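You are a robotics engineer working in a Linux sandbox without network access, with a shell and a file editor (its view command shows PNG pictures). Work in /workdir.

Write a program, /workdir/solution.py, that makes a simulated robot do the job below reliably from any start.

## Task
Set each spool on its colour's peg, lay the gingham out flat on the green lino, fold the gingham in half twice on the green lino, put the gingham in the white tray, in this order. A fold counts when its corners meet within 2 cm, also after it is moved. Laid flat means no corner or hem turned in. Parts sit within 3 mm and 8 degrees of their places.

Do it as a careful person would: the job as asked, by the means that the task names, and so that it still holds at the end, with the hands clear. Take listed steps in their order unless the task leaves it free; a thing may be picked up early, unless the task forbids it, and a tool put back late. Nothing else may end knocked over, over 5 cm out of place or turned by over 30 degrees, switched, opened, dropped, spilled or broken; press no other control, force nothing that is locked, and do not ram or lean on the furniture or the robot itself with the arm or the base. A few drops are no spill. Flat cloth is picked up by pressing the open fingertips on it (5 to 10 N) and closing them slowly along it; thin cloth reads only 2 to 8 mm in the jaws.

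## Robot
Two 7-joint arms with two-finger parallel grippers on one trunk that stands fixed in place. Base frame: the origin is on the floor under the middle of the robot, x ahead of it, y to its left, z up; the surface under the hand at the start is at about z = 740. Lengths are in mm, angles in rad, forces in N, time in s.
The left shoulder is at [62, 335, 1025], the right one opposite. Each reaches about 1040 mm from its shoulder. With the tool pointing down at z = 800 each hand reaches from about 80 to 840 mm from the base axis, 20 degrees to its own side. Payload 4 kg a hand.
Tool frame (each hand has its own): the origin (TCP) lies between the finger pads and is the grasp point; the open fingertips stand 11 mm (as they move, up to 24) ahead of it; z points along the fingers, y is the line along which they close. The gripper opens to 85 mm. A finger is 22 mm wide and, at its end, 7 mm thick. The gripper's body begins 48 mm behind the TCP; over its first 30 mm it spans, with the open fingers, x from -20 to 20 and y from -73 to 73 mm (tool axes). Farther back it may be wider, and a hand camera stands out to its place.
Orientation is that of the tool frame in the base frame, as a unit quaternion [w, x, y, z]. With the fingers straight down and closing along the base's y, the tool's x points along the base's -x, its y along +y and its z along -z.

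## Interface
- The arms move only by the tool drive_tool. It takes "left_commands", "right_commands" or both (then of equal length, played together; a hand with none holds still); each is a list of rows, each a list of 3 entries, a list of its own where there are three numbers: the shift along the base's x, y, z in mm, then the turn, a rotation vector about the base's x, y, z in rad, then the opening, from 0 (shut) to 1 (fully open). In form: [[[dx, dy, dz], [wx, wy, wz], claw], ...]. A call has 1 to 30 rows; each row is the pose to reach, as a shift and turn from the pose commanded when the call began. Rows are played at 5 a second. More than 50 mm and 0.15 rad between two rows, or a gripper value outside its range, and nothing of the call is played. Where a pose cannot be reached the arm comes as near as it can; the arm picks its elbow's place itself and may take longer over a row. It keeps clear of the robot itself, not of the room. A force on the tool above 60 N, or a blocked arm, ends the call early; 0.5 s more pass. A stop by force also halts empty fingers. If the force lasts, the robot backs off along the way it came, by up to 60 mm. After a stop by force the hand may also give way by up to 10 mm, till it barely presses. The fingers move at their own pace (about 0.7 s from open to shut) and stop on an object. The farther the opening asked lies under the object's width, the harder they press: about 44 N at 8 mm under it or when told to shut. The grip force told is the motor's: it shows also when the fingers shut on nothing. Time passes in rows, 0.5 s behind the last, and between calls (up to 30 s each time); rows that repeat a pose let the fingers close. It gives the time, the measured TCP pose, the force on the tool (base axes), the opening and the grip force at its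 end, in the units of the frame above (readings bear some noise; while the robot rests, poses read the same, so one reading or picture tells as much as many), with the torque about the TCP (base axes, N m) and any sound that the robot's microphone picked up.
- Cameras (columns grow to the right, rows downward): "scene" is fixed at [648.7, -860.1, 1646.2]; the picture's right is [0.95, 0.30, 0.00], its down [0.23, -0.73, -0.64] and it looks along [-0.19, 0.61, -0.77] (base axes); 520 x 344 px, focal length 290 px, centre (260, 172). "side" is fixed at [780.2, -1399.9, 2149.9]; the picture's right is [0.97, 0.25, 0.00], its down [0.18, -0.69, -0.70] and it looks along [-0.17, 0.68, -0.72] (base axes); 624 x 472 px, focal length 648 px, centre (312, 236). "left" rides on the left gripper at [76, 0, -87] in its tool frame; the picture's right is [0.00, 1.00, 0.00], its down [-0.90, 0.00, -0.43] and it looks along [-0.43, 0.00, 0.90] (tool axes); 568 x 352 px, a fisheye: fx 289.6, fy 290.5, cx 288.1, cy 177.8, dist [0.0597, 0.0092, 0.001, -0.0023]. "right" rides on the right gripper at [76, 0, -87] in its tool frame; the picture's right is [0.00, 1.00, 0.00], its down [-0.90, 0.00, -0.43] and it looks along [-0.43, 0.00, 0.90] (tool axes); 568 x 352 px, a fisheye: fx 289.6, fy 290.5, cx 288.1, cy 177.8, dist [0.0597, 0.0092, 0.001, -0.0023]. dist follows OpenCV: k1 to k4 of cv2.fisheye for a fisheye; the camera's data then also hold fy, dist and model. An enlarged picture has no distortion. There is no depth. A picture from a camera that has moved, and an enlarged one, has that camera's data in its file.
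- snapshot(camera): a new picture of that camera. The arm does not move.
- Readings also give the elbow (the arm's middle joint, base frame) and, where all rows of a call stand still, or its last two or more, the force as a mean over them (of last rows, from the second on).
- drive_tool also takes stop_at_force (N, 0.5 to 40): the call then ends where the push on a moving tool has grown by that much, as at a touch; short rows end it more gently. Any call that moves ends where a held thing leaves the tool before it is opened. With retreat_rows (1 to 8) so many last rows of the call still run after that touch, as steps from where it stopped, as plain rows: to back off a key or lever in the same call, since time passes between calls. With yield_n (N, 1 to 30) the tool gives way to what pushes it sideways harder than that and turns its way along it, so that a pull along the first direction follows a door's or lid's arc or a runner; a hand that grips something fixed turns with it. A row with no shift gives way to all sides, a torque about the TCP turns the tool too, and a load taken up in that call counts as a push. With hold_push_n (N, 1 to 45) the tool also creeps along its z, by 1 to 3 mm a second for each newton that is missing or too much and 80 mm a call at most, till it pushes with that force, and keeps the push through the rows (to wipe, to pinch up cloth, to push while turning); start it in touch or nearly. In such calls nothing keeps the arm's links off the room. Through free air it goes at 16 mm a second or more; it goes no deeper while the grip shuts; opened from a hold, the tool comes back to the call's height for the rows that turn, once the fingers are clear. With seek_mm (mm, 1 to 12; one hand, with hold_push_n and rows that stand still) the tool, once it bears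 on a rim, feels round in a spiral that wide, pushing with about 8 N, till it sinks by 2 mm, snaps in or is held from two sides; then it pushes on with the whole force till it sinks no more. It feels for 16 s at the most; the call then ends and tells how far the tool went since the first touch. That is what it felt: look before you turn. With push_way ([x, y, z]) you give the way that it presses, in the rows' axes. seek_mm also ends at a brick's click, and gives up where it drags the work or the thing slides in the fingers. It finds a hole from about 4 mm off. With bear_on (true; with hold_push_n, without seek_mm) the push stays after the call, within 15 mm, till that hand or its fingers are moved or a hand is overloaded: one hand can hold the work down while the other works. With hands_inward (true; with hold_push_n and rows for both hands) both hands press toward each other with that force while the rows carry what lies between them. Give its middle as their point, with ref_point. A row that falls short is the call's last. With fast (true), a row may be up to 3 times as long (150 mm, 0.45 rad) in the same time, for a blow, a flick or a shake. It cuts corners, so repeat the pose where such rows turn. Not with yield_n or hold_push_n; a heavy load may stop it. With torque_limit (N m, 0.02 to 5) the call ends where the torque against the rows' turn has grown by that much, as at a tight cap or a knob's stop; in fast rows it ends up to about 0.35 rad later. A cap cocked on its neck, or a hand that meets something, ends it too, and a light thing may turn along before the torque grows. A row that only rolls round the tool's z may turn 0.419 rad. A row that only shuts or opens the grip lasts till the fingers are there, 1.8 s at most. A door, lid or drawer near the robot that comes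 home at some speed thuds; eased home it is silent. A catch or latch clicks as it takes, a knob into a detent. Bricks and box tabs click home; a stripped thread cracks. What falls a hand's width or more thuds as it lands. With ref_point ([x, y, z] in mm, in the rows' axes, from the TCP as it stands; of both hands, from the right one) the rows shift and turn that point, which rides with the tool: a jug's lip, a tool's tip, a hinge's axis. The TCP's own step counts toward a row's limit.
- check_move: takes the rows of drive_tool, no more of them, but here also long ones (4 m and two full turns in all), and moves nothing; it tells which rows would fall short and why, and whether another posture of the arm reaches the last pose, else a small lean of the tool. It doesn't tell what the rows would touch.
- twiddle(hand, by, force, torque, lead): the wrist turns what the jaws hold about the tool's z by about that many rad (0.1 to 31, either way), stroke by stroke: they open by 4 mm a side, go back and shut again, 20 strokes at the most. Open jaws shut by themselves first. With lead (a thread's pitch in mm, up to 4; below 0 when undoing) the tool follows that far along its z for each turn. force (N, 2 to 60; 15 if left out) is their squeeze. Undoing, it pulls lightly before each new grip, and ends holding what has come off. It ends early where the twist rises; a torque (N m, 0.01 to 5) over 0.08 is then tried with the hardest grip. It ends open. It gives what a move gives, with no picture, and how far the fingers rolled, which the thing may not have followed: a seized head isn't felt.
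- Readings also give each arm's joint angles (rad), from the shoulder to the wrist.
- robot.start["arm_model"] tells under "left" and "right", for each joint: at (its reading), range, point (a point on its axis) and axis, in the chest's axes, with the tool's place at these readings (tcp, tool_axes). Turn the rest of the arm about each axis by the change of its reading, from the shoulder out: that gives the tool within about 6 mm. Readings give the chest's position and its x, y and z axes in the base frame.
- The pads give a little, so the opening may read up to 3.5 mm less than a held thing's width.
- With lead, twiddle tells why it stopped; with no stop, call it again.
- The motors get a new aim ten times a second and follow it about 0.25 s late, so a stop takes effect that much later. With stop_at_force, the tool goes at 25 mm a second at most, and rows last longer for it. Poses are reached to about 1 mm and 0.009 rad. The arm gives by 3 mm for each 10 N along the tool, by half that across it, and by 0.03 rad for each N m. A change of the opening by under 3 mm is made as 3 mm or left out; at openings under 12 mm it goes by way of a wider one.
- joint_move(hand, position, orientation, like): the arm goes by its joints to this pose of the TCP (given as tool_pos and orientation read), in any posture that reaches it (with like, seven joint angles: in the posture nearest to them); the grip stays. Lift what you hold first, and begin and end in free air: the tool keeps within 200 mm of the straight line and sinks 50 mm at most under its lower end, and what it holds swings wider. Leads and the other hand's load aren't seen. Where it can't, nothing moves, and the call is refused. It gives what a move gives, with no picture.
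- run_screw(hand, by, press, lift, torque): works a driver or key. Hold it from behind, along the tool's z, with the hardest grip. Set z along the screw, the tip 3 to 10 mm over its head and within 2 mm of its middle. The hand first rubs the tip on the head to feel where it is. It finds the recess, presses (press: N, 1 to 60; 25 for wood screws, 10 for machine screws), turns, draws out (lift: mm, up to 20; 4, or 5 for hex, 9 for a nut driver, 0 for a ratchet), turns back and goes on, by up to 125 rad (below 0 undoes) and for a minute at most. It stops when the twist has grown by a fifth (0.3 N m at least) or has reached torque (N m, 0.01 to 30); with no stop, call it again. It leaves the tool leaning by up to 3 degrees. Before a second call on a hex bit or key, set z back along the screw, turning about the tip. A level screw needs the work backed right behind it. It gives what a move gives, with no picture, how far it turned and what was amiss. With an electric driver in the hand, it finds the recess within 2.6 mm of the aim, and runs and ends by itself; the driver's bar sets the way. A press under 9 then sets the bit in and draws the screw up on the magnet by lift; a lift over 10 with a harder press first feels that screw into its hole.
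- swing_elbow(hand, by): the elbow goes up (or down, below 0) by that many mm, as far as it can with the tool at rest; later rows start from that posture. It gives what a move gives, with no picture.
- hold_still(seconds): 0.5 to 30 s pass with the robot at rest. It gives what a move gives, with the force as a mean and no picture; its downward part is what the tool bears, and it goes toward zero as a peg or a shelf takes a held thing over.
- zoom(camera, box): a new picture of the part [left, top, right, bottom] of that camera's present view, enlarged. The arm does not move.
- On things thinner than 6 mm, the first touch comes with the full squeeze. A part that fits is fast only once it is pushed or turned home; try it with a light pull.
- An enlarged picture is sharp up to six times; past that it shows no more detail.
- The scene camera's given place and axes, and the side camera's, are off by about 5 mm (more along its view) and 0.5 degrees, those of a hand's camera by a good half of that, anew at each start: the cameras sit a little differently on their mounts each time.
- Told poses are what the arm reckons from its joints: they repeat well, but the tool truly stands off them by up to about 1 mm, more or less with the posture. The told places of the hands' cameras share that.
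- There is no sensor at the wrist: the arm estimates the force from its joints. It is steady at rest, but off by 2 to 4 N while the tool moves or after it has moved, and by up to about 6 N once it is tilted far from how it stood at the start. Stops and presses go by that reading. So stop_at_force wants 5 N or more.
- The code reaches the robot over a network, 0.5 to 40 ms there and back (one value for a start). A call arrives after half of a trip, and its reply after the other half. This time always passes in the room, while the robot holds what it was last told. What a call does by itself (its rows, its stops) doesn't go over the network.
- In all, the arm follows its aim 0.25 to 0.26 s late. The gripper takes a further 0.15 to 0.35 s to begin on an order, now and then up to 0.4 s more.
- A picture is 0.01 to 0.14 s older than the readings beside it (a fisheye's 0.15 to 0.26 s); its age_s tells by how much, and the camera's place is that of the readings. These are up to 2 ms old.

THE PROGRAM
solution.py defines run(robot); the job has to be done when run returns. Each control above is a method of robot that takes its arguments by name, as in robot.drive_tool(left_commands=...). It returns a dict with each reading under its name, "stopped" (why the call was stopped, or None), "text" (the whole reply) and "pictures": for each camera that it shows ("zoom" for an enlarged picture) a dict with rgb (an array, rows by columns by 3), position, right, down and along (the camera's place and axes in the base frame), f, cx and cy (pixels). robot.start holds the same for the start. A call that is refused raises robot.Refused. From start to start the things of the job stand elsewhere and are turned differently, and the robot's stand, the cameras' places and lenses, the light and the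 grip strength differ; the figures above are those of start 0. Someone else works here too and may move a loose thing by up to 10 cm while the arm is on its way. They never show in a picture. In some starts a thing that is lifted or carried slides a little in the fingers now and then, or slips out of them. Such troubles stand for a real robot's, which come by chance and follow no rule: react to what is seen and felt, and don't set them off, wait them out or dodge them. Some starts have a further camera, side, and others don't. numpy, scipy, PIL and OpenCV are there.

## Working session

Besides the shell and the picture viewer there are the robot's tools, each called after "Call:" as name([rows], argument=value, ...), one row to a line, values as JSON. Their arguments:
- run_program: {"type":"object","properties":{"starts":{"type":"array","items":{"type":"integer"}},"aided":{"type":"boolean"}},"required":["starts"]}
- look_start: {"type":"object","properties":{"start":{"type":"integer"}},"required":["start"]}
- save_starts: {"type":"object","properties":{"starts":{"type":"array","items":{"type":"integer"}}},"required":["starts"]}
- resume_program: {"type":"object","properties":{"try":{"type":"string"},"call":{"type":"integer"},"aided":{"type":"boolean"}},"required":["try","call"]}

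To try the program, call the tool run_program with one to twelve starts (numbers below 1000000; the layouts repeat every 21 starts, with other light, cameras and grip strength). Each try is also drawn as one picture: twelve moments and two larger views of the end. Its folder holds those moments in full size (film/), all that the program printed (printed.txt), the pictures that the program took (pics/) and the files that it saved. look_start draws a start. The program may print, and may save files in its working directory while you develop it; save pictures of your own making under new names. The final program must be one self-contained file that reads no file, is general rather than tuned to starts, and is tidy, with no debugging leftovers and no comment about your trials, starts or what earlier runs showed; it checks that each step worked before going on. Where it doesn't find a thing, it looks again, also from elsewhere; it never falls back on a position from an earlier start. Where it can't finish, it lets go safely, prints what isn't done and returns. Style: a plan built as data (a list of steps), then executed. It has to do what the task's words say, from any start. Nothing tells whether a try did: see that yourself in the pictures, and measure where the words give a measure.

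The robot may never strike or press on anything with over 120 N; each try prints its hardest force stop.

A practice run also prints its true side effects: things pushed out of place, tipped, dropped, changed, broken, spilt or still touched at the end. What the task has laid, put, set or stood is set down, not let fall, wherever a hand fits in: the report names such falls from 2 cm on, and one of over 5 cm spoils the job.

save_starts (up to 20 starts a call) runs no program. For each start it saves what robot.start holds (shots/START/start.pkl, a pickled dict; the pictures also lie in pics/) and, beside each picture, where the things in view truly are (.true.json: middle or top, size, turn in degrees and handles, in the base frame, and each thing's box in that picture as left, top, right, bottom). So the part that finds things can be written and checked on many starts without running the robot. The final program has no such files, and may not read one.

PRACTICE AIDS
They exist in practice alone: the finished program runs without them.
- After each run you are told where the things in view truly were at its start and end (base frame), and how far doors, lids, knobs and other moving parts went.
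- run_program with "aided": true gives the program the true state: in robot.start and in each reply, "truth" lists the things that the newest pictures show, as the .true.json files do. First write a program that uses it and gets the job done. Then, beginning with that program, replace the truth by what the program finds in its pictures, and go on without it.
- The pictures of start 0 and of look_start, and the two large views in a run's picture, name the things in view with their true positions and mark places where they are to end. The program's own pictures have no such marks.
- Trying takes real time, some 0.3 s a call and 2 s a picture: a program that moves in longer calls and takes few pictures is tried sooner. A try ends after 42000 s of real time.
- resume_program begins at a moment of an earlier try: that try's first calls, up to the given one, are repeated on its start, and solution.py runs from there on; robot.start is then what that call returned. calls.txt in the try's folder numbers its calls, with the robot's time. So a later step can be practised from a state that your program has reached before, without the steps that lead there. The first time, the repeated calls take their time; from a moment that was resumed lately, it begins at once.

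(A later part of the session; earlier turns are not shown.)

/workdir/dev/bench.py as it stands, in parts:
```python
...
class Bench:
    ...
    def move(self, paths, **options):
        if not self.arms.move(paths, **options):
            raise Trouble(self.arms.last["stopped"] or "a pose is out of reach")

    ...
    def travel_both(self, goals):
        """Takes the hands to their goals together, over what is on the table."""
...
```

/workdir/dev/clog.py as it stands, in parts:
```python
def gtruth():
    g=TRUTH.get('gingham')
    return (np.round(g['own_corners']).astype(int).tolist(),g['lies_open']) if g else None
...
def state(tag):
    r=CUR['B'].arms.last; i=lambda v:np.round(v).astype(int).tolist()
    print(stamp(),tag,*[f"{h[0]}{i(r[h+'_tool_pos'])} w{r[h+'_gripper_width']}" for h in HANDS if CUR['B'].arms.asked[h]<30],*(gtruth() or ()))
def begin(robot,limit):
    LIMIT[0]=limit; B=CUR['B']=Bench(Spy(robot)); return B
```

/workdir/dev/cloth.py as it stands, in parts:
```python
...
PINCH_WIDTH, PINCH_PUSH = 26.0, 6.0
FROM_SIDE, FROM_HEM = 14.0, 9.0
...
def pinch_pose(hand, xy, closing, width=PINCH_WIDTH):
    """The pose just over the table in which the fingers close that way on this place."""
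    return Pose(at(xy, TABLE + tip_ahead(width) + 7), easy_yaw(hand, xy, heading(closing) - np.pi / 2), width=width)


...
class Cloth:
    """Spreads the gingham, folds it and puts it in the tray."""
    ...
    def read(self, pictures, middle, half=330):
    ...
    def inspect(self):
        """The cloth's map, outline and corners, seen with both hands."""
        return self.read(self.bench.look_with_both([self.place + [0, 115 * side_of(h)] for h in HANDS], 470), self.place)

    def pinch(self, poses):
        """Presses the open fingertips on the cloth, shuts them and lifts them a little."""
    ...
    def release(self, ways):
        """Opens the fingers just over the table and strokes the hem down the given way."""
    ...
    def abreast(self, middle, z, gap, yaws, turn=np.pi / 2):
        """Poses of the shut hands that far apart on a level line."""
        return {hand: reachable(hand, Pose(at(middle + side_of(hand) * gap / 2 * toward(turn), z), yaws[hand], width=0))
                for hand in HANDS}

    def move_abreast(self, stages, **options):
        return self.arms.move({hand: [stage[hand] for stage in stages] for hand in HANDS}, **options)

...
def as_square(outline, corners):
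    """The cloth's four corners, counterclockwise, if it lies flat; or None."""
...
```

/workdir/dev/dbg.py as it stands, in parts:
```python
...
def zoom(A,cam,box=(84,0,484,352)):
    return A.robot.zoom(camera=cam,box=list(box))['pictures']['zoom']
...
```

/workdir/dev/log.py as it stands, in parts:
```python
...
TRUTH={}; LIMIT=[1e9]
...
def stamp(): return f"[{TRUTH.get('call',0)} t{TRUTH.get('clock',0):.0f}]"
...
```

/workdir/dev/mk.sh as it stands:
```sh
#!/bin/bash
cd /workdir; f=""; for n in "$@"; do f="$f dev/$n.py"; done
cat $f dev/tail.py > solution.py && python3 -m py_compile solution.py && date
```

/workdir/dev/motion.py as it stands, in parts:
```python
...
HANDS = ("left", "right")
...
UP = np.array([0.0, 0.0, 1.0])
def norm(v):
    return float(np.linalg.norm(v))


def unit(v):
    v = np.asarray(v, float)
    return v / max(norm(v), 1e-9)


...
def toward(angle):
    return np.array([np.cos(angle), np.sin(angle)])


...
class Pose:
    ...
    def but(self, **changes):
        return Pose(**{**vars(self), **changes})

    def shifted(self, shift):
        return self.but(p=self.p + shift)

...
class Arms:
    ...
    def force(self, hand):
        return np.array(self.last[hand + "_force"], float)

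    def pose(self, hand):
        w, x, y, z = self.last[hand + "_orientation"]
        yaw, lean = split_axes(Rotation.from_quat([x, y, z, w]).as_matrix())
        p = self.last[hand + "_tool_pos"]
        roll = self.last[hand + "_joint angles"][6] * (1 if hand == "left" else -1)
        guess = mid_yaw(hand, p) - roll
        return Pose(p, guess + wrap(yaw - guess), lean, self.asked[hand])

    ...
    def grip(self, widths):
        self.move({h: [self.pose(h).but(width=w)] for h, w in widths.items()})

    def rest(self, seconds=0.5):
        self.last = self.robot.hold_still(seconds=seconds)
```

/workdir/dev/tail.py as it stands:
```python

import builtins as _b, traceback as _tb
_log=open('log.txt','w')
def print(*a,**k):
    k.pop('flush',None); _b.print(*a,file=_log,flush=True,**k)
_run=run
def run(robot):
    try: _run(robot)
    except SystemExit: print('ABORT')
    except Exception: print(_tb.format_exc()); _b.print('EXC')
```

View /workdir/start0/pics/000_side.png

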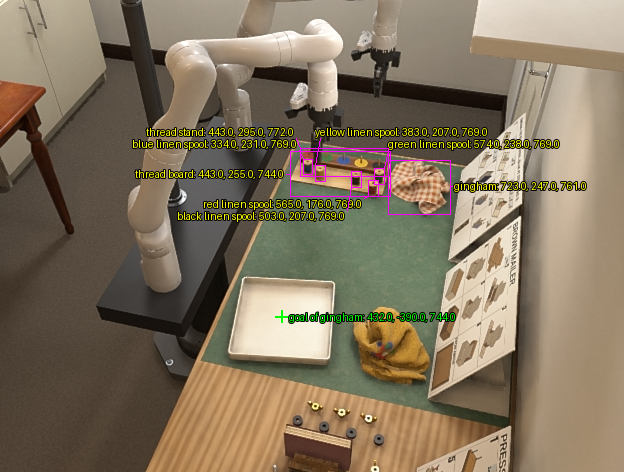

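```bash
cd /workdir && tail -22 runs/022_start18/calls.txt | cut -c1-150; cat > dev/e16.py <<'E'
import os
def TC(): return np.array(gtruth()[0],float)
def peek(B,hands=HANDS):
    for h in hands: B.robot.zoom(camera=h,box=[184,100,392,308])
def start(robot):
    B=begin(robot,900); B.offsets={'left':np.array([1.5,-2.5,-.1]),'right':np.array([-.8,1.4,1.7])}
    C=Cloth(B); C.place=np.array([510.,-93]); return B,C,B.arms
def run(robot):
    global PINCH_WIDTH,FROM_HEM
    t0=time.time(); B,C,A=start(robot); T=TC()[:,:2]
    far={'left':T[2],'right':T[3]}; e={'left':unit(T[3]-T[2]),'right':unit(T[2]-T[3])}; f=unit(T[0]+T[1]-T[2]-T[3])
    C.pinch({h:pinch_pose(h,far[h]+14*e[h]+11*f,f,32) for h in HANDS})
    Y={h:A.pose(h).yaw for h in HANDS}; gap=norm(A.pose('left').p-A.pose('right').p); y=-93
    C.move_abreast([C.abreast([x,y],740+z,gap,Y) for x,z in ((670,120),(600,260),(450,380),(200,395))],step=35); state('hang'); A.rest(1.0)
    C.move_abreast([C.abreast([x,y],740+z,gap+2,Y) for x,z in ((215,375),(320,320),(600,62),(672,29))],step=25); state('laid')
    C.release({h:toward(0) for h in HANDS}); v,o,c=C.inspect(); as_square(o,c); state('flat'); print(time.time()-t0)
E
dev/mk.sh motion see seecloth bench spools cloth log clog e16
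```

```text
160 296.1 s drive_tool
161 302.1 s drive_tool
162 303.4 s drive_tool
163 304.9 s drive_tool
164 308.3 s drive_tool
165 309.2 s drive_tool
166 314.7 s drive_tool
167 315.9 s drive_tool
168 315.9 s zoom
169 315.9 s zoom
170 319.5 s drive_tool
171 321.0 s hold_still
172 325.2 s drive_tool
173 325.2 s zoom
174 325.2 s zoom
175 326.6 s drive_tool
176 327.7 s drive_tool
177 330.8 s drive_tool
178 331.8 s hold_still
179 331.8 s zoom
180 332.8 s hold_still
181 332.8 s zoom
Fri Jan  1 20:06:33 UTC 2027
```

Call:
resume_program(try="019_start18", call=163, aided=true)

```text
start 18: the program ran to its end; ended at 331 s after 14 calls; force stops 0; side effects: none; picture: runs/023_start18/film.png
truly, at the start (base frame, mm): red linen spool middle [397.0, 169.0, 769.0], turned 22.0 degrees; green linen spool middle [566.0, 160.0, 761.0], turned -68.0 degrees; blue linen spool middle [245.0, 150.0, 769.0], turned 123.0 degrees; yellow linen spool middle [333.0, 157.0, 769.0], turned -90.0 degrees; black linen spool middle [502.0, 175.0, 769.0], turned 176.0 degrees; gingham middle [695.0, 200.0, 761.0], its own corners [[712.0, 169.0, 744.0], [730.0, 75.0, 754.0], [734.0, 96.0, 776.0], [627.0, 305.0, 741.0]], 24% lying open; green lino top [490.0, -135.0, 740.0], turned -90.0 degrees; fabric tray top [385.0, -453.0, 744.0], turned -99.0 degrees; thread stand middle [393.0, 245.0, 772.0], turned -90.0 degrees; thread board middle [393.0, 205.0, 744.0], turned -90.0 degrees
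truly, at the end (base frame, mm): red linen spool middle [397.0, 169.0, 769.0], turned 22.0 degrees; green linen spool middle [566.0, 160.0, 761.0], turned -68.0 degrees; blue linen spool middle [245.0, 150.0, 769.0], turned 123.0 degrees; yellow linen spool middle [333.0, 157.0, 769.0], turned -90.0 degrees; black linen spool middle [502.0, 175.0, 769.0], turned 176.0 degrees; gingham middle [510.0, -96.0, 742.0], its own corners [[326.0, -276.0, 741.0], [334.0, 71.0, 741.0], [693.0, 82.0, 741.0], [679.0, -255.0, 741.0]], 99% lying open; green lino top [490.0, -135.0, 740.0], turned -90.0 degrees; fabric tray top [385.0, -453.0, 744.0], turned -99.0 degrees; thread board middle [393.0, 205.0, 744.0], turned -90.0 degrees; thread stand middle [393.0, 245.0, 772.0], turned -90.0 degrees; yellow painting t-shirt middle [666.0, -460.0, 775.0], its own corners (two of the hem, then the upper outer ends) [[747.0, -465.0, 742.0], [671.0, -483.0, 741.0], [650.0, -362.0, 741.0], [727.0, -533.0, 743.0]], the middle of its top edge [574.0, -407.0, 742.0], 17% lying open; white tray middle [385.0, -453.0, 755.0], turned -99.0 degrees
```

```bash
cd /workdir; cat runs/023*/log.txt; tail -3 runs/023*/calls.txt | cut -c1-150
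```

```text
[4 t311] pinched l[685, 66, 787] w2.2 r[682, -252, 786] w2.2 [[339, -274, 741], [352, 71, 741], [685, 82, 765], [683, -262, 762]] 0.93
[5 t316] hang l[200, 67, 1135] w2.2 r[200, -252, 1136] w2.2 [[192, -264, 767], [169, 75, 786], [200, 83, 1113], [201, -262, 1112]] 0.13
[7 t323] laid l[673, 67, 769] w2.2 r[672, -253, 769] w2.2 [[324, -274, 741], [334, 71, 741], [673, 83, 747], [673, -264, 745]] 0.96
[9 t326] released l[718, 67, 819] w26.3 r[717, -254, 820] w26.3 [[326, -276, 741], [334, 71, 741], [693, 82, 741], [679, -255, 741]] 0.99
[14 t331] see [([322, -273], 0.81, 5), ([696, 84], 0.62, 4), ([329, 85], 0.25, 15)] 0.99
[14 t331] flat [[326, -276, 741], [334, 71, 741], [693, 82, 741], [679, -255, 741]] 0.99
87.47805380821228
175 330.1 s zoom
176 331.2 s hold_still
177 331.2 s zoom
```

```bash
cd /workdir && ls runs/023_start18 runs/023_start18/pics; python3 - <<'E'
import cv2
im=cv2.imread('runs/023_start18/v014.jpg'); print(im.shape)
cv2.imwrite('view/m.png',cv2.resize(im[100:560,100:560],None,fx=1.7,fy=1.7,interpolation=cv2.INTER_CUBIC))
E
```

```text
runs/023_start18:
calls.txt
film
film.png
log.txt
pics
printed.txt
solution.py
v014.jpg

runs/023_start18/pics:
210_zoom.json
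210_zoom.png
212_zoom.json
212_zoom.png
(660, 660, 3)
```

View /workdir/view/m.png

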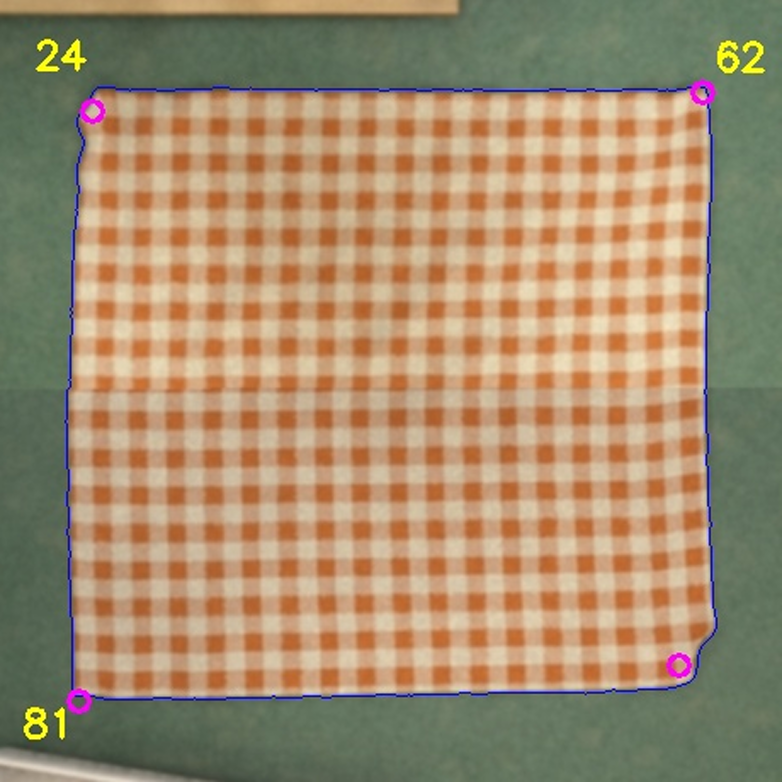

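```bash
cd /workdir
cat > dev/e17.py <<'E'
import os
def TC(): return np.array(TRUTH['gingham']['own_corners'],float)
def start(robot):
    B=begin(robot,900); B.offsets={'left':np.array([1.5,-2.5,-.1]),'right':np.array([-.8,1.4,1.7])}
    C=Cloth(B); C.place=np.array([510.,-93]); return B,C,B.arms
PICS=[]
def peek(B,hands=HANDS,box=(204,130,372,298)):
    for h in hands:
        PICS.append(cv2.resize(B.robot.zoom(camera=h,box=list(box))['pictures']['zoom']['rgb'][:,:,::-1],(250,250),interpolation=cv2.INTER_AREA))
def dump(cols=6):
    P=PICS+[np.zeros_like(PICS[0])]*(-len(PICS)%cols)
    cv2.imwrite('peek.jpg',np.vstack([np.hstack(P[i:i+cols]) for i in range(0,len(P),cols)]))
def rel(A,T): return {h:np.round(T[i]-A.pose(h).p).tolist() for h,i in (('left',2),('right',3))}
def run(robot):
    n=int(os.getcwd().split('/')[-1][:3]); t0=time.time(); B,C,A=start(robot)
    W,HEM,SD,BACK={24:(32,11,9,0),25:(40,25,9,8),26:(40,38,9,15)}[n]
    for cyc in range(2):
        T=TC()[:,:2]
        far={'left':T[2],'right':T[3]}; e={'left':unit(T[3]-T[2]),'right':unit(T[2]-T[3])}; f=unit(T[0]+T[1]-T[2]-T[3])
        C.pinch({h:pinch_pose(h,far[h]+SD*e[h]+HEM*f,f,W) for h in HANDS})
        Y={h:A.pose(h).yaw for h in HANDS}; gap=norm(A.pose('left').p-A.pose('right').p); y=-93
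        C.move_abreast([C.abreast([x,y],740+z,gap,Y) for x,z in ((650,120),(540,180))],step=35); A.rest(); print(' rel',rel(A,TC())); peek(B)
        X=690-HEM
        C.move_abreast([C.abreast([x,y],740+z,gap,Y) for x,z in ((X-30,62),(X+BACK,28+BACK*1.5),(X,27))],step=25); print(' rel',rel(A,TC()))
        A.move({h:[A.pose(h).shifted(-2*UP)]*3 for h in HANDS},hold_push_n=5); print(' press',[A.force(h) for h in HANDS],rel(A,TC()))
        A.move({h:[A.pose(h).but(width=W)] for h in HANDS},hold_push_n=5); print(' open',[A.force(h) for h in HANDS],rel(A,TC())); peek(B)
        A.move({h:[A.pose(h).shifted([W/2+4,0,0])] for h in HANDS},step=9,hold_push_n=4); print(' slid',[A.force(h) for h in HANDS],rel(A,TC()))
        B.move({h:[A.pose(h).shifted(45*UP)] for h in HANDS},step=25); A.rest(); peek(B,box=(204,110,372,278))
        T=TC(); print(stamp(),'done',gtruth(),[round(norm(T[i]-T[i-1])) for i in range(4)])
    dump(); print(time.time()-t0)
E
dev/mk.sh motion see seecloth bench spools cloth log clog e17
```

```text
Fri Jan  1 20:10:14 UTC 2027
```

Call:
resume_program(try="019_start18", call=163, aided=true)

```text
start 18: the program ran to its end; ended at 346 s after 36 calls; force stops 0; side effects: none; picture: runs/024_start18/film.png
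truly, at the start (base frame, mm): red linen spool middle [397.0, 169.0, 769.0], turned 22.0 degrees; green linen spool middle [566.0, 160.0, 761.0], turned -68.0 degrees; blue linen spool middle [245.0, 150.0, 769.0], turned 123.0 degrees; yellow linen spool middle [333.0, 157.0, 769.0], turned -90.0 degrees; black linen spool middle [502.0, 175.0, 769.0], turned 176.0 degrees; gingham middle [695.0, 200.0, 761.0], its own corners [[712.0, 169.0, 744.0], [730.0, 75.0, 754.0], [734.0, 96.0, 776.0], [627.0, 305.0, 741.0]], 24% lying open; green lino top [490.0, -135.0, 740.0], turned -90.0 degrees; fabric tray top [385.0, -453.0, 744.0], turned -99.0 degrees; thread stand middle [393.0, 245.0, 772.0], turned -90.0 degrees; thread board middle [393.0, 205.0, 744.0], turned -90.0 degrees
truly, at the end (base frame, mm): red linen spool middle [397.0, 169.0, 769.0], turned 22.0 degrees; blue linen spool middle [245.0, 150.0, 769.0], turned 123.0 degrees; yellow linen spool middle [333.0, 157.0, 769.0], turned -90.0 degrees; black linen spool middle [502.0, 175.0, 769.0], turned 176.0 degrees; gingham middle [539.0, -99.0, 742.0], its own corners [[351.0, -273.0, 741.0], [369.0, 74.0, 741.0], [704.0, 78.0, 741.0], [711.0, -258.0, 741.0]], 96% lying open; green lino top [490.0, -135.0, 740.0], turned -90.0 degrees; fabric tray top [385.0, -453.0, 744.0], turned -99.0 degrees; binding leaflet middle [882.0, 100.0, 873.0], turned -90.0 degrees; mailer leaflet middle [882.0, -370.0, 873.0], turned -90.0 degrees; yellow painting t-shirt middle [666.0, -460.0, 775.0], its own corners (two of the hem, then the upper outer ends) [[747.0, -465.0, 742.0], [671.0, -483.0, 741.0], [650.0, -362.0, 741.0], [727.0, -533.0, 743.0]], the middle of its top edge [574.0, -407.0, 742.0], 17%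 lying open; thread board middle [393.0, 205.0, 744.0], turned -90.0 degrees; thread stand middle [393.0, 245.0, 772.0], turned -90.0 degrees; white tray middle [385.0, -453.0, 755.0], turned -99.0 degrees; wing nut middle [657.0, -670.0, 751.0], turned -2.0 degrees; wing nut middle [592.0, -670.0, 751.0], turned 7.0 degrees
```

Call:
resume_program(try="019_start18", call=163, aided=true)

```text
start 18: the program ran to its end; ended at 349 s after 36 calls; force stops 0; side effects: none; picture: runs/025_start18/film.png
truly, at the start (base frame, mm): red linen spool middle [397.0, 169.0, 769.0], turned 22.0 degrees; green linen spool middle [566.0, 160.0, 761.0], turned -68.0 degrees; blue linen spool middle [245.0, 150.0, 769.0], turned 123.0 degrees; yellow linen spool middle [333.0, 157.0, 769.0], turned -90.0 degrees; black linen spool middle [502.0, 175.0, 769.0], turned 176.0 degrees; gingham middle [695.0, 200.0, 761.0], its own corners [[712.0, 169.0, 744.0], [730.0, 75.0, 754.0], [734.0, 96.0, 776.0], [627.0, 305.0, 741.0]], 24% lying open; green lino top [490.0, -135.0, 740.0], turned -90.0 degrees; fabric tray top [385.0, -453.0, 744.0], turned -99.0 degrees; thread stand middle [393.0, 245.0, 772.0], turned -90.0 degrees; thread board middle [393.0, 205.0, 744.0], turned -90.0 degrees
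truly, at the end (base frame, mm): red linen spool middle [397.0, 169.0, 769.0], turned 22.0 degrees; blue linen spool middle [245.0, 150.0, 769.0], turned 123.0 degrees; yellow linen spool middle [333.0, 157.0, 769.0], turned -90.0 degrees; black linen spool middle [502.0, 175.0, 769.0], turned 176.0 degrees; gingham middle [549.0, -109.0, 743.0], its own corners [[371.0, -287.0, 741.0], [381.0, 57.0, 741.0], [698.0, 73.0, 741.0], [722.0, -258.0, 741.0]], 91% lying open; green lino top [490.0, -135.0, 740.0], turned -90.0 degrees; fabric tray top [385.0, -453.0, 744.0], turned -99.0 degrees; binding leaflet middle [882.0, 100.0, 873.0], turned -90.0 degrees; yellow painting t-shirt middle [666.0, -460.0, 775.0], its own corners (two of the hem, then the upper outer ends) [[747.0, -465.0, 742.0], [671.0, -483.0, 741.0], [650.0, -362.0, 741.0], [727.0, -533.0, 743.0]], the middle of its top edge [574.0, -407.0, 742.0], 17% lying open; mailer leaflet middle [882.0, -370.0, 873.0], turned -90.0 degrees; thread board middle [393.0, 205.0, 744.0], turned -90.0 degrees; thread stand middle [393.0, 245.0, 772.0], turned -90.0 degrees; white tray middle [385.0, -453.0, 755.0], turned -99.0 degrees; wing nut middle [657.0, -670.0, 751.0], turned -2.0 degrees; wing nut middle [592.0, -670.0, 751.0], turned 7.0 degrees
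```

Call:
resume_program(try="019_start18", call=163, aided=true)

```text
start 18: the program ran to its end; ended at 348 s after 36 calls; force stops 0; side effects: none; picture: runs/026_start18/film.png
truly, at the start (base frame, mm): red linen spool middle [397.0, 169.0, 769.0], turned 22.0 degrees; green linen spool middle [566.0, 160.0, 761.0], turned -68.0 degrees; blue linen spool middle [245.0, 150.0, 769.0], turned 123.0 degrees; yellow linen spool middle [333.0, 157.0, 769.0], turned -90.0 degrees; black linen spool middle [502.0, 175.0, 769.0], turned 176.0 degrees; gingham middle [695.0, 200.0, 761.0], its own corners [[712.0, 169.0, 744.0], [730.0, 75.0, 754.0], [734.0, 96.0, 776.0], [627.0, 305.0, 741.0]], 24% lying open; green lino top [490.0, -135.0, 740.0], turned -90.0 degrees; fabric tray top [385.0, -453.0, 744.0], turned -99.0 degrees; thread stand middle [393.0, 245.0, 772.0], turned -90.0 degrees; thread board middle [393.0, 205.0, 744.0], turned -90.0 degrees
truly, at the end (base frame, mm): red linen spool middle [397.0, 169.0, 769.0], turned 22.0 degrees; blue linen spool middle [245.0, 150.0, 769.0], turned 123.0 degrees; yellow linen spool middle [333.0, 157.0, 769.0], turned -90.0 degrees; black linen spool middle [502.0, 175.0, 769.0], turned 176.0 degrees; gingham middle [581.0, -92.0, 745.0], its own corners [[431.0, -272.0, 741.0], [439.0, 72.0, 741.0], [719.0, 77.0, 742.0], [594.0, -247.0, 741.0]], 68% lying open; green lino top [490.0, -135.0, 740.0], turned -90.0 degrees; fabric tray top [385.0, -453.0, 744.0], turned -99.0 degrees; binding leaflet middle [882.0, 100.0, 873.0], turned -90.0 degrees; yellow painting t-shirt middle [666.0, -460.0, 775.0], its own corners (two of the hem, then the upper outer ends) [[747.0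, -465.0, 742.0], [671.0, -483.0, 741.0], [650.0, -362.0, 741.0], [727.0, -533.0, 743.0]], the middle of its top edge [574.0, -407.0, 742.0], 17% lying open; mailer leaflet middle [882.0, -370.0, 873.0], turned -90.0 degrees; thread board middle [393.0, 205.0, 744.0], turned -90.0 degrees; thread stand middle [393.0, 245.0, 772.0], turned -90.0 degrees; white tray middle [385.0, -453.0, 755.0], turned -99.0 degrees; wing nut middle [657.0, -670.0, 751.0], turned -2.0 degrees; wing nut middle [592.0, -670.0, 751.0], turned 7.0 degrees; wing nut middle [527.0, -670.0, 751.0], turned -10.0 degrees
```

```bash
cd /workdir; for n in 024 025 026; do echo == $n; cat runs/$n*/log.txt; done
```

```text
== 024
[4 t311] pinched l[684, 72, 786] w1.9 r[683, -257, 787] w2.2 [[338, -273, 741], [353, 72, 741], [684, 84, 764], [683, -261, 762]] 0.93
 rel {'left': [0.0, 11.0, -22.0], 'right': [1.0, -4.0, -25.0]}
 rel {'left': [0.0, 12.0, -22.0], 'right': [1.0, -4.0, -24.0]}
 press [array([ 1. , -1.3,  4.9]), array([1.8, 1.1, 4.2])] {'left': [0.0, 12.0, -22.0], 'right': [1.0, -4.0, -25.0]}
 open [array([ 2.2, -3.3,  2.6]), array([1.4, 0.1, 3.7])] {'left': [4.0, 9.0, -17.0], 'right': [1.0, -4.0, -24.0]}
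 slid [array([-1. , -1.3,  4.9]), array([-0.2, -0.1,  5.6])] {'left': [6.0, 6.0, -18.0], 'right': [-9.0, -0.0, -24.0]}
[18 t323] done ([[339, -272, 741], [353, 72, 741], [706, 78, 744], [690, -258, 741]], 0.98) [351, 344, 353, 336]
[22 t334] pinched l[695, 68, 786] w1.9 r[680, -249, 788] w3.0 [[346, -270, 741], [361, 75, 741], [695, 81, 767], [676, -257, 757]] 0.94
 rel {'left': [0.0, 12.0, -19.0], 'right': [1.0, -8.0, -33.0]}
 rel {'left': [0.0, 13.0, -18.0], 'right': [1.0, -6.0, -26.0]}
 press [array([ 0. , -0.7,  5.8]), array([-1.3, -0.9,  4.8])] {'left': [0.0, 12.0, -18.0], 'right': [1.0, -6.0, -26.0]}
 open [array([ 1.1, -1.9,  4.8]), array([-0.3, -0.7,  3.9])] {'left': [-0.0, 12.0, -20.0], 'right': [14.0, -6.0, -26.0]}
 slid [array([ 0.1, -1.3,  3.3]), array([-1.5, -0.3,  3.8])] {'left': [0.0, 12.0, -20.0], 'right': [15.0, -5.0, -26.0]}
[36 t346] done ([[351, -273, 741], [369, 74, 741], [704, 78, 741], [711, -258, 741]], 0.96) [360, 347, 335, 336]
153.61102175712585
== 025
[4 t315] pinched l[671, 72, 786] w3.7 r[668, -257, 786] w3.0 [[345, -276, 741], [353, 70, 741], [672, 78, 763], [675, -262, 744]] 0.9
 rel {'left': [0.0, 7.0, -24.0], 'right': [10.0, -4.0, -41.0]}
 rel {'left': [0.0, 7.0, -24.0], 'right': [0.0, -1.0, -28.0]}
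 press [array([-0.8, -1.3,  6.4]), array([ 2.7, -0.6,  5.1])] {'left': [1.0, 6.0, -24.0], 'right': [1.0, -1.0, -27.0]}
 open [array([ 1.2, -0.5,  3.3]), array([ 1.7, -1.2,  1.3])] {'left': [18.0, 9.0, -23.0], 'right': [18.0, 1.0, -25.0]}
 slid [array([-0.2, -1.2,  5.2]), array([ 0.1, -0.6,  2.6])] {'left': [18.0, 9.0, -23.0], 'right': [16.0, 1.0, -25.0]}
[18 t327] done ([[358, -276, 741], [361, 68, 741], [710, 83, 741], [705, -255, 741]], 0.96) [348, 344, 349, 338]
[22 t337] pinched l[685, 73, 785] w2.2 r[680, -247, 787] w3.3 [[374, -287, 741], [372, 59, 741], [691, 81, 748], [691, -252, 746]] 0.89
 rel {'left': [5.0, 8.0, -38.0], 'right': [10.0, -4.0, -41.0]}
 rel {'left': [13.0, 9.0, -26.0], 'right': [16.0, -5.0, -27.0]}
 press [array([ 1.5, -1.7,  5.9]), array([ 0.3, -0.5,  4.7])] {'left': [14.0, 9.0, -24.0], 'right': [15.0, -5.0, -25.0]}
 open [array([ 1.8, -2.8,  3.1]), array([ 1.1, -1.1,  2.5])] {'left': [11.0, 9.0, -23.0], 'right': [33.0, -3.0, -24.0]}
 slid [array([-0.2, -1.6,  1.8]), array([-0.3, -0.4,  5.8])] {'left': [9.0, 7.0, -23.0], 'right': [34.0, -3.0, -23.0]}
[36 t348] done ([[371, -287, 741], [381, 57, 741], [698, 73, 741], [722, -258, 741]], 0.91) [352, 344, 317, 332]
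172.7638657093048
== 026
[4 t315] pinched l[658, 72, 785] w2.2 r[654, -257, 786] w3.0 [[337, -270, 741], [354, 75, 741], [671, 78, 741], [662, -265, 741]] 0.93
 rel {'left': [9.0, 7.0, -47.0], 'right': [-1.0, -9.0, -47.0]}
 rel {'left': [26.0, -1.0, -26.0], 'right': [3.0, -14.0, -29.0]}
 press [array([-0.3, -1.6,  5.4]), array([ 1.9, -1. ,  6.2])] {'left': [26.0, -1.0, -26.0], 'right': [3.0, -14.0, -29.0]}
 open [array([ 0.3, -1.3,  2.2]), array([ 1.7, -1.2,  1.5])] {'left': [45.0, -2.0, -24.0], 'right': [16.0, -13.0, -26.0]}
 slid [array([-0.4, -1.2,  5.5]), array([ 0.8, -0.5,  0. ])] {'left': [42.0, -2.0, -23.0], 'right': [-7.0, -14.0, -23.0]}
[18 t327] done ([[371, -256, 741], [407, 86, 741], [726, 63, 741], [668, -271, 746]], 0.87) [297, 344, 320, 339]
[22 t337] pinched l[687, 57, 785] w4.1 r[632, -259, 786] w3.0 [[389, -255, 741], [425, 89, 741], [703, 69, 741], [642, -264, 750]] 0.78
 rel {'left': [15.0, 13.0, -47.0], 'right': [1.0, 8.0, -110.0]}
 rel {'left': [26.0, 10.0, -27.0], 'right': [-55.0, 8.0, -27.0]}
 press [array([ 2.6, -1.8,  5.8]), array([0.1, 0.7, 5.5])] {'left': [25.0, 10.0, -26.0], 'right': [-55.0, 8.0, -26.0]}
 open [array([ 1. , -0.3,  1.5]), array([ 1.1, -0.2,  3.7])] {'left': [42.0, 13.0, -25.0], 'right': [-61.0, 7.0, -25.0]}
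 slid [array([ 0.2, -2.1,  4.2]), array([-0.4,  0.5,  4.1])] {'left': [43.0, 12.0, -23.0], 'right': [-81.0, 7.0, -24.0]}
[36 t348] done ([[431, -272, 741], [439, 72, 741], [719, 77, 742], [594, -247, 741]], 0.68) [165, 344, 280, 347]
185.8435182571411
```

```bash
cd /workdir && python3 - <<'E'
import cv2,numpy as np
cv2.imwrite('view/m.png',np.vstack([cv2.imread(f'runs/{n}_start18/peek.jpg') for n in ('024','025')]))
E
```

```text
(no output)
```

View /workdir/view/m.png

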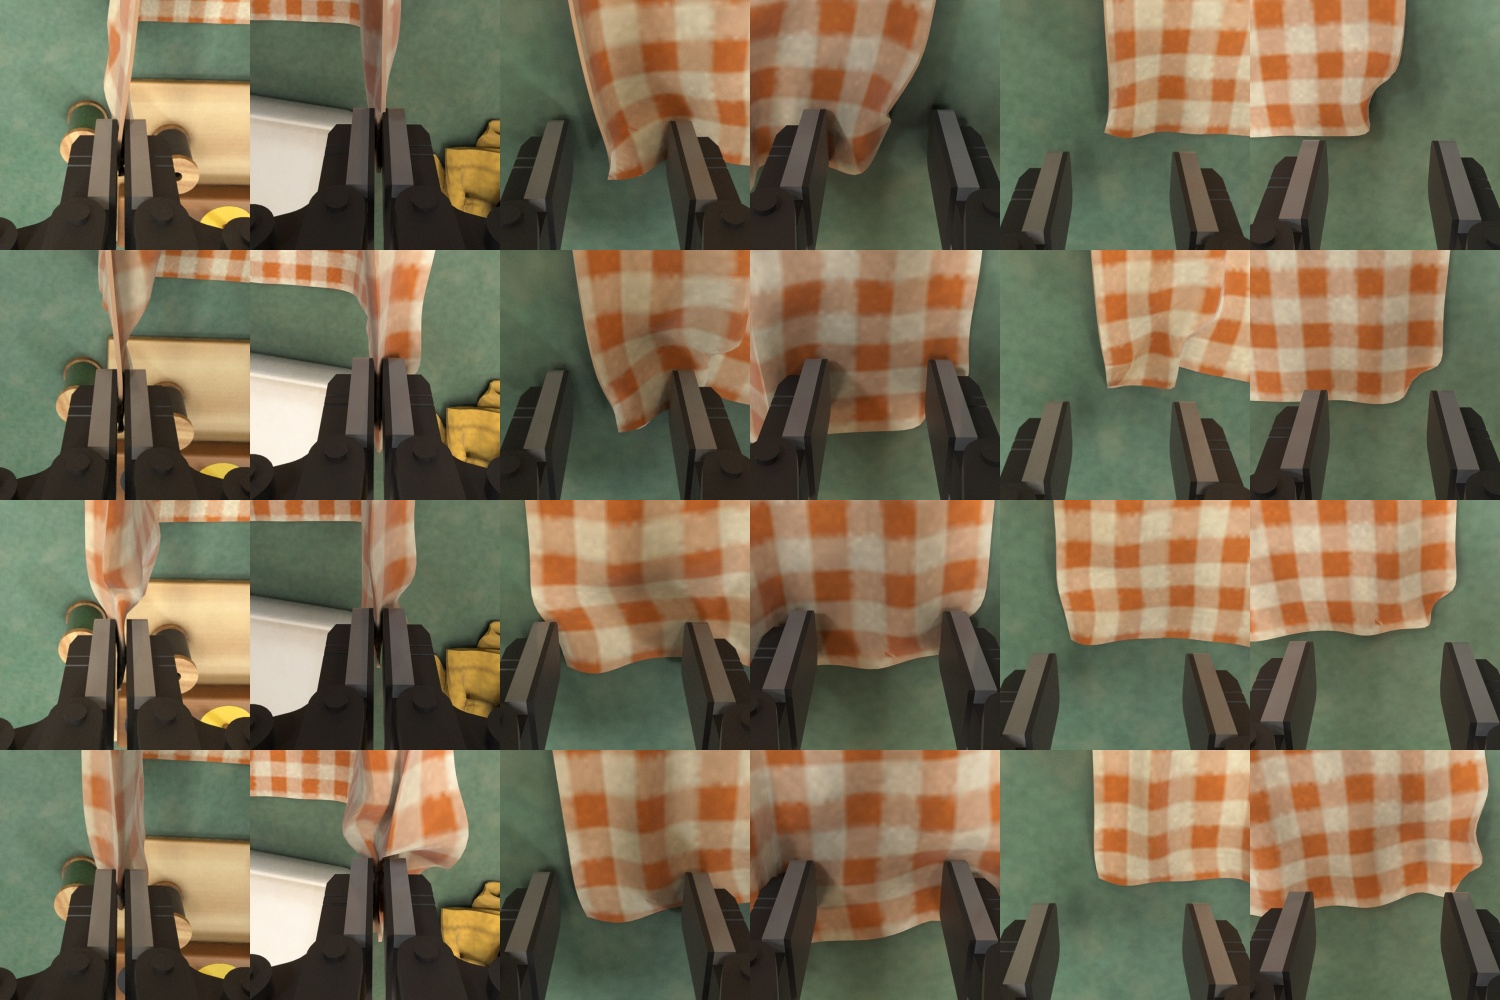

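```bash
cd /workdir && cut -c1-210 runs/019_start18/log.txt; ls runs/019_start18/*.jpg
```

```text
[19 t34] {'left': array([ 1.5, -2.5, -0.1]), 'right': array([-0.8,  1.4,  1.7])}
place [510. -93.] 38.0
[29 t50] see [([613, 319], 0.12, 20)] 0.24
[32 t60] heap l[685, 206, 790] w3.3 [[712, 170, 744], [735, 80, 758], [736, 115, 783], [628, 304, 741]] 0.24
[36 t76] trailed l[679, 131, 800] w3.0 [[473, -140, 742], [579, 28, 741], [743, 54, 741], [446, -78, 755]] 0.31
[38 t78] released l[711, 163, 850] w25.9 [[473, -140, 742], [579, 28, 741], [743, 54, 741], [446, -79, 755]] 0.33
[43 t85] see [([744, 56], 0.83, 2), ([433, -132], 0.72, 41), ([410, -9], 0.48, 78), ([732, 144], 0.12, 91)] 0.33
[47 t93]  close [([437, -136], 0.7, 36)] 
[51 t98] pinched r[448, -123, 790] w2.2 [[456, -139, 741], [579, 28, 741], [743, 54, 741], [448, -78, 769]] 0.32
[55 t112] trailed r[680, -318, 800] w2.2 [[665, -327, 757], [553, -80, 745], [432, 56, 741], [546, -217, 743]] 0.46
[58 t118] see [] 0.46
  second [434.9  57.5] 0.0 448
[61 t124]  close [([413, -53], 0.26, 110)] 
[65 t130] pinched l[440, 38, 786] w1.9 r[680, -318, 800] w2.2 [[665, -327, 757], [553, -80, 745], [427, 53, 770], [546, -217, 743]] 0.45
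  stretch 430 1.2
[67 t136] taut l[275, 122, 1136] w1.9 r[275, -308, 1135] w2.2 [[265, -323, 1087], [318, -116, 863], [275, 142, 1120], [253, -112, 887]] 0.16
[68 t142] laid l[673, 118, 769] w1.9 r[672, -304, 769] w2.2 [[647, -322, 741], [514, -127, 741], [673, 137, 753], [444, -119, 758]] 0.43
[70 t144] released l[673, 117, 769] w1.9 r[717, -304, 819] w26.3 [[641, -322, 744], [514, -127, 741], [673, 137, 753], [444, -118, 758]] 0.44
[73 t149] see [([439, -114], 0.6, 6)] 0.44
  second [ 439.3 -114.4] 0.6 329
[76 t153]  close [([441, -114], 0.54, 5)] 
[80 t158] pinched l[672, 117, 769] w1.9 r[455, -108, 789] w1.9 [[633, -321, 742], [515, -124, 741], [673, 137, 753], [453, -112, 781]] 0.45
  stretch 319 4.0
[82 t164] taut l[275, 67, 1135] w1.9 r[276, -252, 1135] w1.9 [[273, -259, 759], [312, 66, 786], [275, 86, 1119], [276, -257, 1126]] 0.09
[83 t169] laid l[673, 63, 769] w1.9 r[672, -249, 769] w1.9 [[324, -267, 741], [369, 33, 741], [673, 83, 753], [671, -254, 760]] 0.89
[85 t173] released l[719, 64, 820] w25.9 r[716, -249, 819] w25.9 [[325, -267, 741], [369, 33, 741], [706, 76, 755], [698, -257, 743]] 0.93
[90 t178] see [([321, -264], 0.83, 5), ([697, -258], 0.77, 1), ([705, 75], 0.33, 2), ([340, 48], 0.09, 33)] 0.93
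[93 t182]  close [([698, 72], 0.42, 10)] 
[95 t183]  close [([696, -257], 0.63, 2)] 
[99 t193] pinched l[685, 58, 785] w3.0 r[686, -245, 788] w1.9 [[343, -273, 741], [371, 57, 741], [689, 78, 763], [687, -254, 762]] 0.89
  stretch 329 2.4
  stretch 333 3.2
[102 t200] taut l[275, 73, 1136] w3.0 r[275, -259, 1135] w1.9 [[284, -284, 762], [290, 56, 764], [276, 87, 1122], [276, -268, 1110]] 0.06
[103 t205] laid l[673, 70, 769] w3.0 r[672, -257, 768] w1.9 [[352, -283, 741], [326, 55, 741], [673, 84, 755], [672, -266, 743]] 0.89
[105 t208] released l[718, 70, 818] w25.5 r[717, -256, 818] w25.9 [[364, -290, 741], [329, 47, 741], [696, 81, 744], [706, -266, 741]] 0.92
[110 t213] see [([699, 82], 0.75, 3), ([347, -289], 0.69, 17), ([329, 51], 0.68, 4), ([709, -268], 0.22, 3)] 0.92
[113 t218]  close [([328, 49], 0.78, 3)] 
[115 t219]  close [([350, -290], 0.73, 14)] 
[119 t225] pinched l[339, 39, 787] w1.9 r[360, -275, 791] w1.9 [[363, -288, 752], [337, 48, 762], [681, 86, 744], [692, -267, 741]] 0.92
  stretch 329 1.8
  stretch 334 5.3
[122 t231] taut l[274, 73, 1136] w1.5 r[276, -261, 1135] w1.9 [[279, -268, 1094], [274, 82, 1111], [286, 83, 766], [277, -268, 775]] 0.07
[123 t236] laid l[673, 71, 769] w1.5 r[672, -256, 770] w1.9 [[658, -266, 743], [672, 81, 744], [348, 97, 747], [346, -254, 751]] 0.89
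[125 t240] released l[718, 72, 818] w25.5 r[717, -258, 819] w25.9 [[660, -264, 743], [685, 69, 759], [347, 97, 746], [346, -254, 751]] 0.91
[130 t245] see [([349, 100], 0.71, 3), ([337, -258], 0.55, 10), ([689, -266], 0.46, 29)] 0.91
[133 t249]  close [([347, 97], 0.73, 1)] 
[135 t250]  close [([343, -259], 0.51, 6)] 
[139 t260] pinched l[356, 82, 788] w2.2 r[350, -246, 790] w1.9 [[644, -271, 743], [642, 68, 744], [357, 88, 775], [350, -245, 782]] 0.88
  stretch 340 2.7
[141 t264] taut l[275, 77, 1135] w2.2 r[274, -263, 1135] w1.9 [[271, -280, 762], [282, 60, 770], [275, 86, 1118], [275, -262, 1127]] 0.06
[142 t270] laid l[672, 75, 770] w3.0 r[673, -259, 768] w1.9 [[324, -280, 741], [329, 65, 741], [673, 84, 753], [673, -259, 760]] 0.94
[144 t273] released l[718, 74, 819] w25.5 r[718, -259, 819] w25.9 [[333, -286, 741], [333, 58, 741], [691, 81, 747], [705, -262, 741]] 0.98
[149 t278] see [([329, -284], 0.82, 4), ([693, 84], 0.66, 4), ([705, -266], 0.58, 4), ([326, 74], 0.23, 18)] 0.98
[152 t282]  close [([689, 82], 0.38, 2)] 
[154 t283]  close [([703, -264], 0.38, 2)] 
[158 t290] pinched l[678, 68, 786] w1.9 r[694, -252, 788] w2.2 [[349, -291, 741], [345, 53, 741], [681, 84, 764], [694, -261, 763]] 0.93
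  stretch 331 4.1
[160 t296] taut l[276, 72, 1136] w1.9 r[275, -258, 1135] w2.2 [[292, -276, 763], [287, 66, 774], [277, 89, 1113], [276, -266, 1110]] 0.06
[161 t302] laid l[671, 69, 770] w1.9 r[672, -255, 769] w2.2 [[321, -272, 741], [336, 73, 741], [672, 86, 748], [672, -264, 744]] 0.94
[163 t305] released l[716, 68, 820] w25.9 r[717, -255, 820] w26.3 [[321, -272, 741], [336, 73, 741], [696, 81, 742], [693, -266, 741]] 0.99
[168 t310] see [([317, -269], 0.84, 5), ([698, 82], 0.67, 2), ([694, -269], 0.55, 4), ([330, 88], 0.25, 16)] 0.99
[171 t314]  close [([694, 81], 0.65, 2)] 
[173 t315]  close [([694, -267], 0.67, 1)] 
[177 t321] pinched l[684, 66, 786] w1.9 r[684, -253, 788] w1.9 [[338, -277, 741], [348, 68, 741], [686, 82, 765], [685, -265, 763]] 0.91
  stretch 324 3.1
[179 t328] taut l[275, 69, 1134] w1.9 r[276, -255, 1135] w1.9 [[291, -276, 764], [295, 65, 774], [276, 85, 1113], [276, -266, 1110]] 0.06
[180 t333] laid l[672, 66, 769] w1.9 r[672, -252, 769] w1.9 [[323, -274, 741], [334, 73, 741], [673, 83, 748], [673, -264, 744]] 0.96
ABORT
runs/019_start18/c047.jpg
runs/019_start18/c061.jpg
runs/019_start18/c076.jpg
runs/019_start18/c093.jpg
runs/019_start18/c095.jpg
runs/019_start18/c113.jpg
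runs/019_start18/c115.jpg
runs/019_start18/c133.jpg
runs/019_start18/c135.jpg
runs/019_start18/c152.jpg
runs/019_start18/c154.jpg
runs/019_start18/c171.jpg
runs/019_start18/c173.jpg
runs/019_start18/v029.jpg
runs/019_start18/v043.jpg
runs/019_start18/v058.jpg
runs/019_start18/v073.jpg
runs/019_start18/v090.jpg
runs/019_start18/v110.jpg
runs/019_start18/v130.jpg
runs/019_start18/v149.jpg
runs/019_start18/v168.jpg
```

```bash
cd /workdir && python3 - <<'E'
s=open('dev/e17.py').read()
open('dev/x.py','w').write(s[:s.index('def run(')])
E
cat > dev/e18.py <<'E'
def run(robot):
    n=int(os.getcwd().split('/')[-1][:3]); t0=time.time(); B,C,A=start(robot)
    W,HEM,SD,SHUT={27:(28,9,14,0),28:(28,9,14,3.2)}[n]
    for H in (8,16,3):
        T=TC()[:,:2]
        far={'left':T[2],'right':T[3]}; e={'left':unit(T[3]-T[2]),'right':unit(T[2]-T[3])}; f=unit(T[0]+T[1]-T[2]-T[3])
        P={h:pinch_pose(h,far[h]+SD*e[h]+HEM*f,f,W) for h in HANDS}
        B.travel_both(P); A.move({h:[P[h].shifted(-5*UP)]*4 for h in HANDS},hold_push_n=6); z0={h:A.pose(h).p[2] for h in HANDS}; print(' press',z0,[A.force(h) for h in HANDS])
        A.move({h:[A.pose(h).but(width=SHUT)] for h in HANDS},hold_push_n=6)
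        B.move({h:[A.pose(h).shifted(25*UP)] for h in HANDS}); state('pinched'); print(' grip',[A.last[h+'_finger_force'] for h in HANDS])
        Y={h:A.pose(h).yaw for h in HANDS}; gap=norm(A.pose('left').p-A.pose('right').p); y=(A.pose('left').p[1]+A.pose('right').p[1])/2
        mv=lambda pts,**k: C.move_abreast([{h:p.but(width=SHUT) for h,p in C.abreast([x,y],740+z,gap,Y).items()} for x,z in pts],**k)
        mv(((640,120),(520,180)),step=35); A.rest(); print(' rel',rel(A,TC()))
        mv(((640,70),(675,25+H)),step=25); print(' rel',rel(A,TC()))
        A.grip({h:50 for h in HANDS}); A.rest(1.0); print(' open',rel(A,TC())); peek(B)
        B.move({h:[A.pose(h).shifted(45*UP)] for h in HANDS},step=25); A.rest(); peek(B,box=(204,110,372,278))
        T=TC(); print(stamp(),'done',H,gtruth(),[round(norm(T[i]-T[i-1])) for i in range(4)])
    dump(); print(time.time()-t0)
E
dev/mk.sh motion see seecloth bench spools cloth log clog x e18
```

```text
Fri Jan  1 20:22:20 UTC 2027
```

Call:
resume_program(try="019_start18", call=163, aided=true)

```text
start 18: the program ran to its end; ended at 366 s after 45 calls; force stops 0; side effects: none; picture: runs/027_start18/film.png
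truly, at the start (base frame, mm): red linen spool middle [397.0, 169.0, 769.0], turned 22.0 degrees; green linen spool middle [566.0, 160.0, 761.0], turned -68.0 degrees; blue linen spool middle [245.0, 150.0, 769.0], turned 123.0 degrees; yellow linen spool middle [333.0, 157.0, 769.0], turned -90.0 degrees; black linen spool middle [502.0, 175.0, 769.0], turned 176.0 degrees; gingham middle [695.0, 200.0, 761.0], its own corners [[712.0, 169.0, 744.0], [730.0, 75.0, 754.0], [734.0, 96.0, 776.0], [627.0, 305.0, 741.0]], 24% lying open; green lino top [490.0, -135.0, 740.0], turned -90.0 degrees; fabric tray top [385.0, -453.0, 744.0], turned -99.0 degrees; thread stand middle [393.0, 245.0, 772.0], turned -90.0 degrees; thread board middle [393.0, 205.0, 744.0], turned -90.0 degrees
truly, at the end (base frame, mm): red linen spool middle [397.0, 169.0, 769.0], turned 22.0 degrees; blue linen spool middle [245.0, 150.0, 769.0], turned 123.0 degrees; yellow linen spool middle [333.0, 157.0, 769.0], turned -90.0 degrees; black linen spool middle [502.0, 175.0, 769.0], turned 176.0 degrees; gingham middle [537.0, -99.0, 743.0], its own corners [[358.0, -278.0, 741.0], [363.0, 67.0, 741.0], [702.0, 81.0, 741.0], [653.0, -251.0, 749.0]], 90% lying open; green lino top [490.0, -135.0, 740.0], turned -90.0 degrees; fabric tray top [385.0, -453.0, 744.0], turned -99.0 degrees; binding leaflet middle [882.0, 100.0, 873.0], turned -90.0 degrees; yellow painting t-shirt middle [666.0, -460.0, 775.0], its own corners (two of the hem, then the upper outer ends) [[747.0, -465.0, 742.0], [671.0, -483.0, 741.0], [650.0, -362.0, 741.0], [727.0, -533.0, 743.0]], the middle of its top edge [574.0, -407.0, 742.0], 17% lying open; mailer leaflet middle [882.0, -370.0, 873.0], turned -90.0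 degrees; thread board middle [393.0, 205.0, 744.0], turned -90.0 degrees; thread stand middle [393.0, 245.0, 772.0], turned -90.0 degrees; white tray middle [385.0, -453.0, 755.0], turned -99.0 degrees; wing nut middle [657.0, -670.0, 751.0], turned -2.0 degrees; wing nut middle [592.0, -670.0, 751.0], turned 7.0 degrees
```

Call:
resume_program(try="019_start18", call=163, aided=true)

```text
start 18: the program ran to its end; ended at 360 s after 45 calls; force stops 0; side effects: none; picture: runs/028_start18/film.png
truly, at the start (base frame, mm): red linen spool middle [397.0, 169.0, 769.0], turned 22.0 degrees; green linen spool middle [566.0, 160.0, 761.0], turned -68.0 degrees; blue linen spool middle [245.0, 150.0, 769.0], turned 123.0 degrees; yellow linen spool middle [333.0, 157.0, 769.0], turned -90.0 degrees; black linen spool middle [502.0, 175.0, 769.0], turned 176.0 degrees; gingham middle [695.0, 200.0, 761.0], its own corners [[712.0, 169.0, 744.0], [730.0, 75.0, 754.0], [734.0, 96.0, 776.0], [627.0, 305.0, 741.0]], 24% lying open; green lino top [490.0, -135.0, 740.0], turned -90.0 degrees; fabric tray top [385.0, -453.0, 744.0], turned -99.0 degrees; thread stand middle [393.0, 245.0, 772.0], turned -90.0 degrees; thread board middle [393.0, 205.0, 744.0], turned -90.0 degrees
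truly, at the end (base frame, mm): red linen spool middle [397.0, 169.0, 769.0], turned 22.0 degrees; blue linen spool middle [245.0, 150.0, 769.0], turned 123.0 degrees; yellow linen spool middle [333.0, 157.0, 769.0], turned -90.0 degrees; black linen spool middle [502.0, 175.0, 769.0], turned 176.0 degrees; gingham middle [531.0, -100.0, 743.0], its own corners [[352.0, -278.0, 741.0], [363.0, 69.0, 741.0], [675.0, 81.0, 742.0], [671.0, -271.0, 741.0]], 88% lying open; green lino top [490.0, -135.0, 740.0], turned -90.0 degrees; fabric tray top [385.0, -453.0, 744.0], turned -99.0 degrees; binding leaflet middle [882.0, 100.0, 873.0], turned -90.0 degrees; yellow painting t-shirt middle [666.0, -460.0, 775.0], its own corners (two of the hem, then the upper outer ends) [[747.0, -465.0, 742.0], [671.0, -483.0, 741.0], [650.0, -362.0, 741.0], [727.0, -533.0, 743.0]], the middle of its top edge [574.0, -407.0, 742.0], 17% lying open; mailer leaflet middle [882.0, -370.0, 873.0], turned -90.0 degrees; thread board middle [393.0, 205.0, 744.0], turned -90.0 degrees; thread stand middle [393.0, 245.0, 772.0], turned -90.0 degrees; white tray middle [385.0, -453.0, 755.0], turned -99.0 degrees; wing nut middle [657.0, -670.0, 751.0], turned -2.0 degrees; wing nut middle [592.0, -670.0, 751.0], turned 7.0 degrees; wing nut middle [527.0, -670.0, 751.0], turned -10.0 degrees
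```

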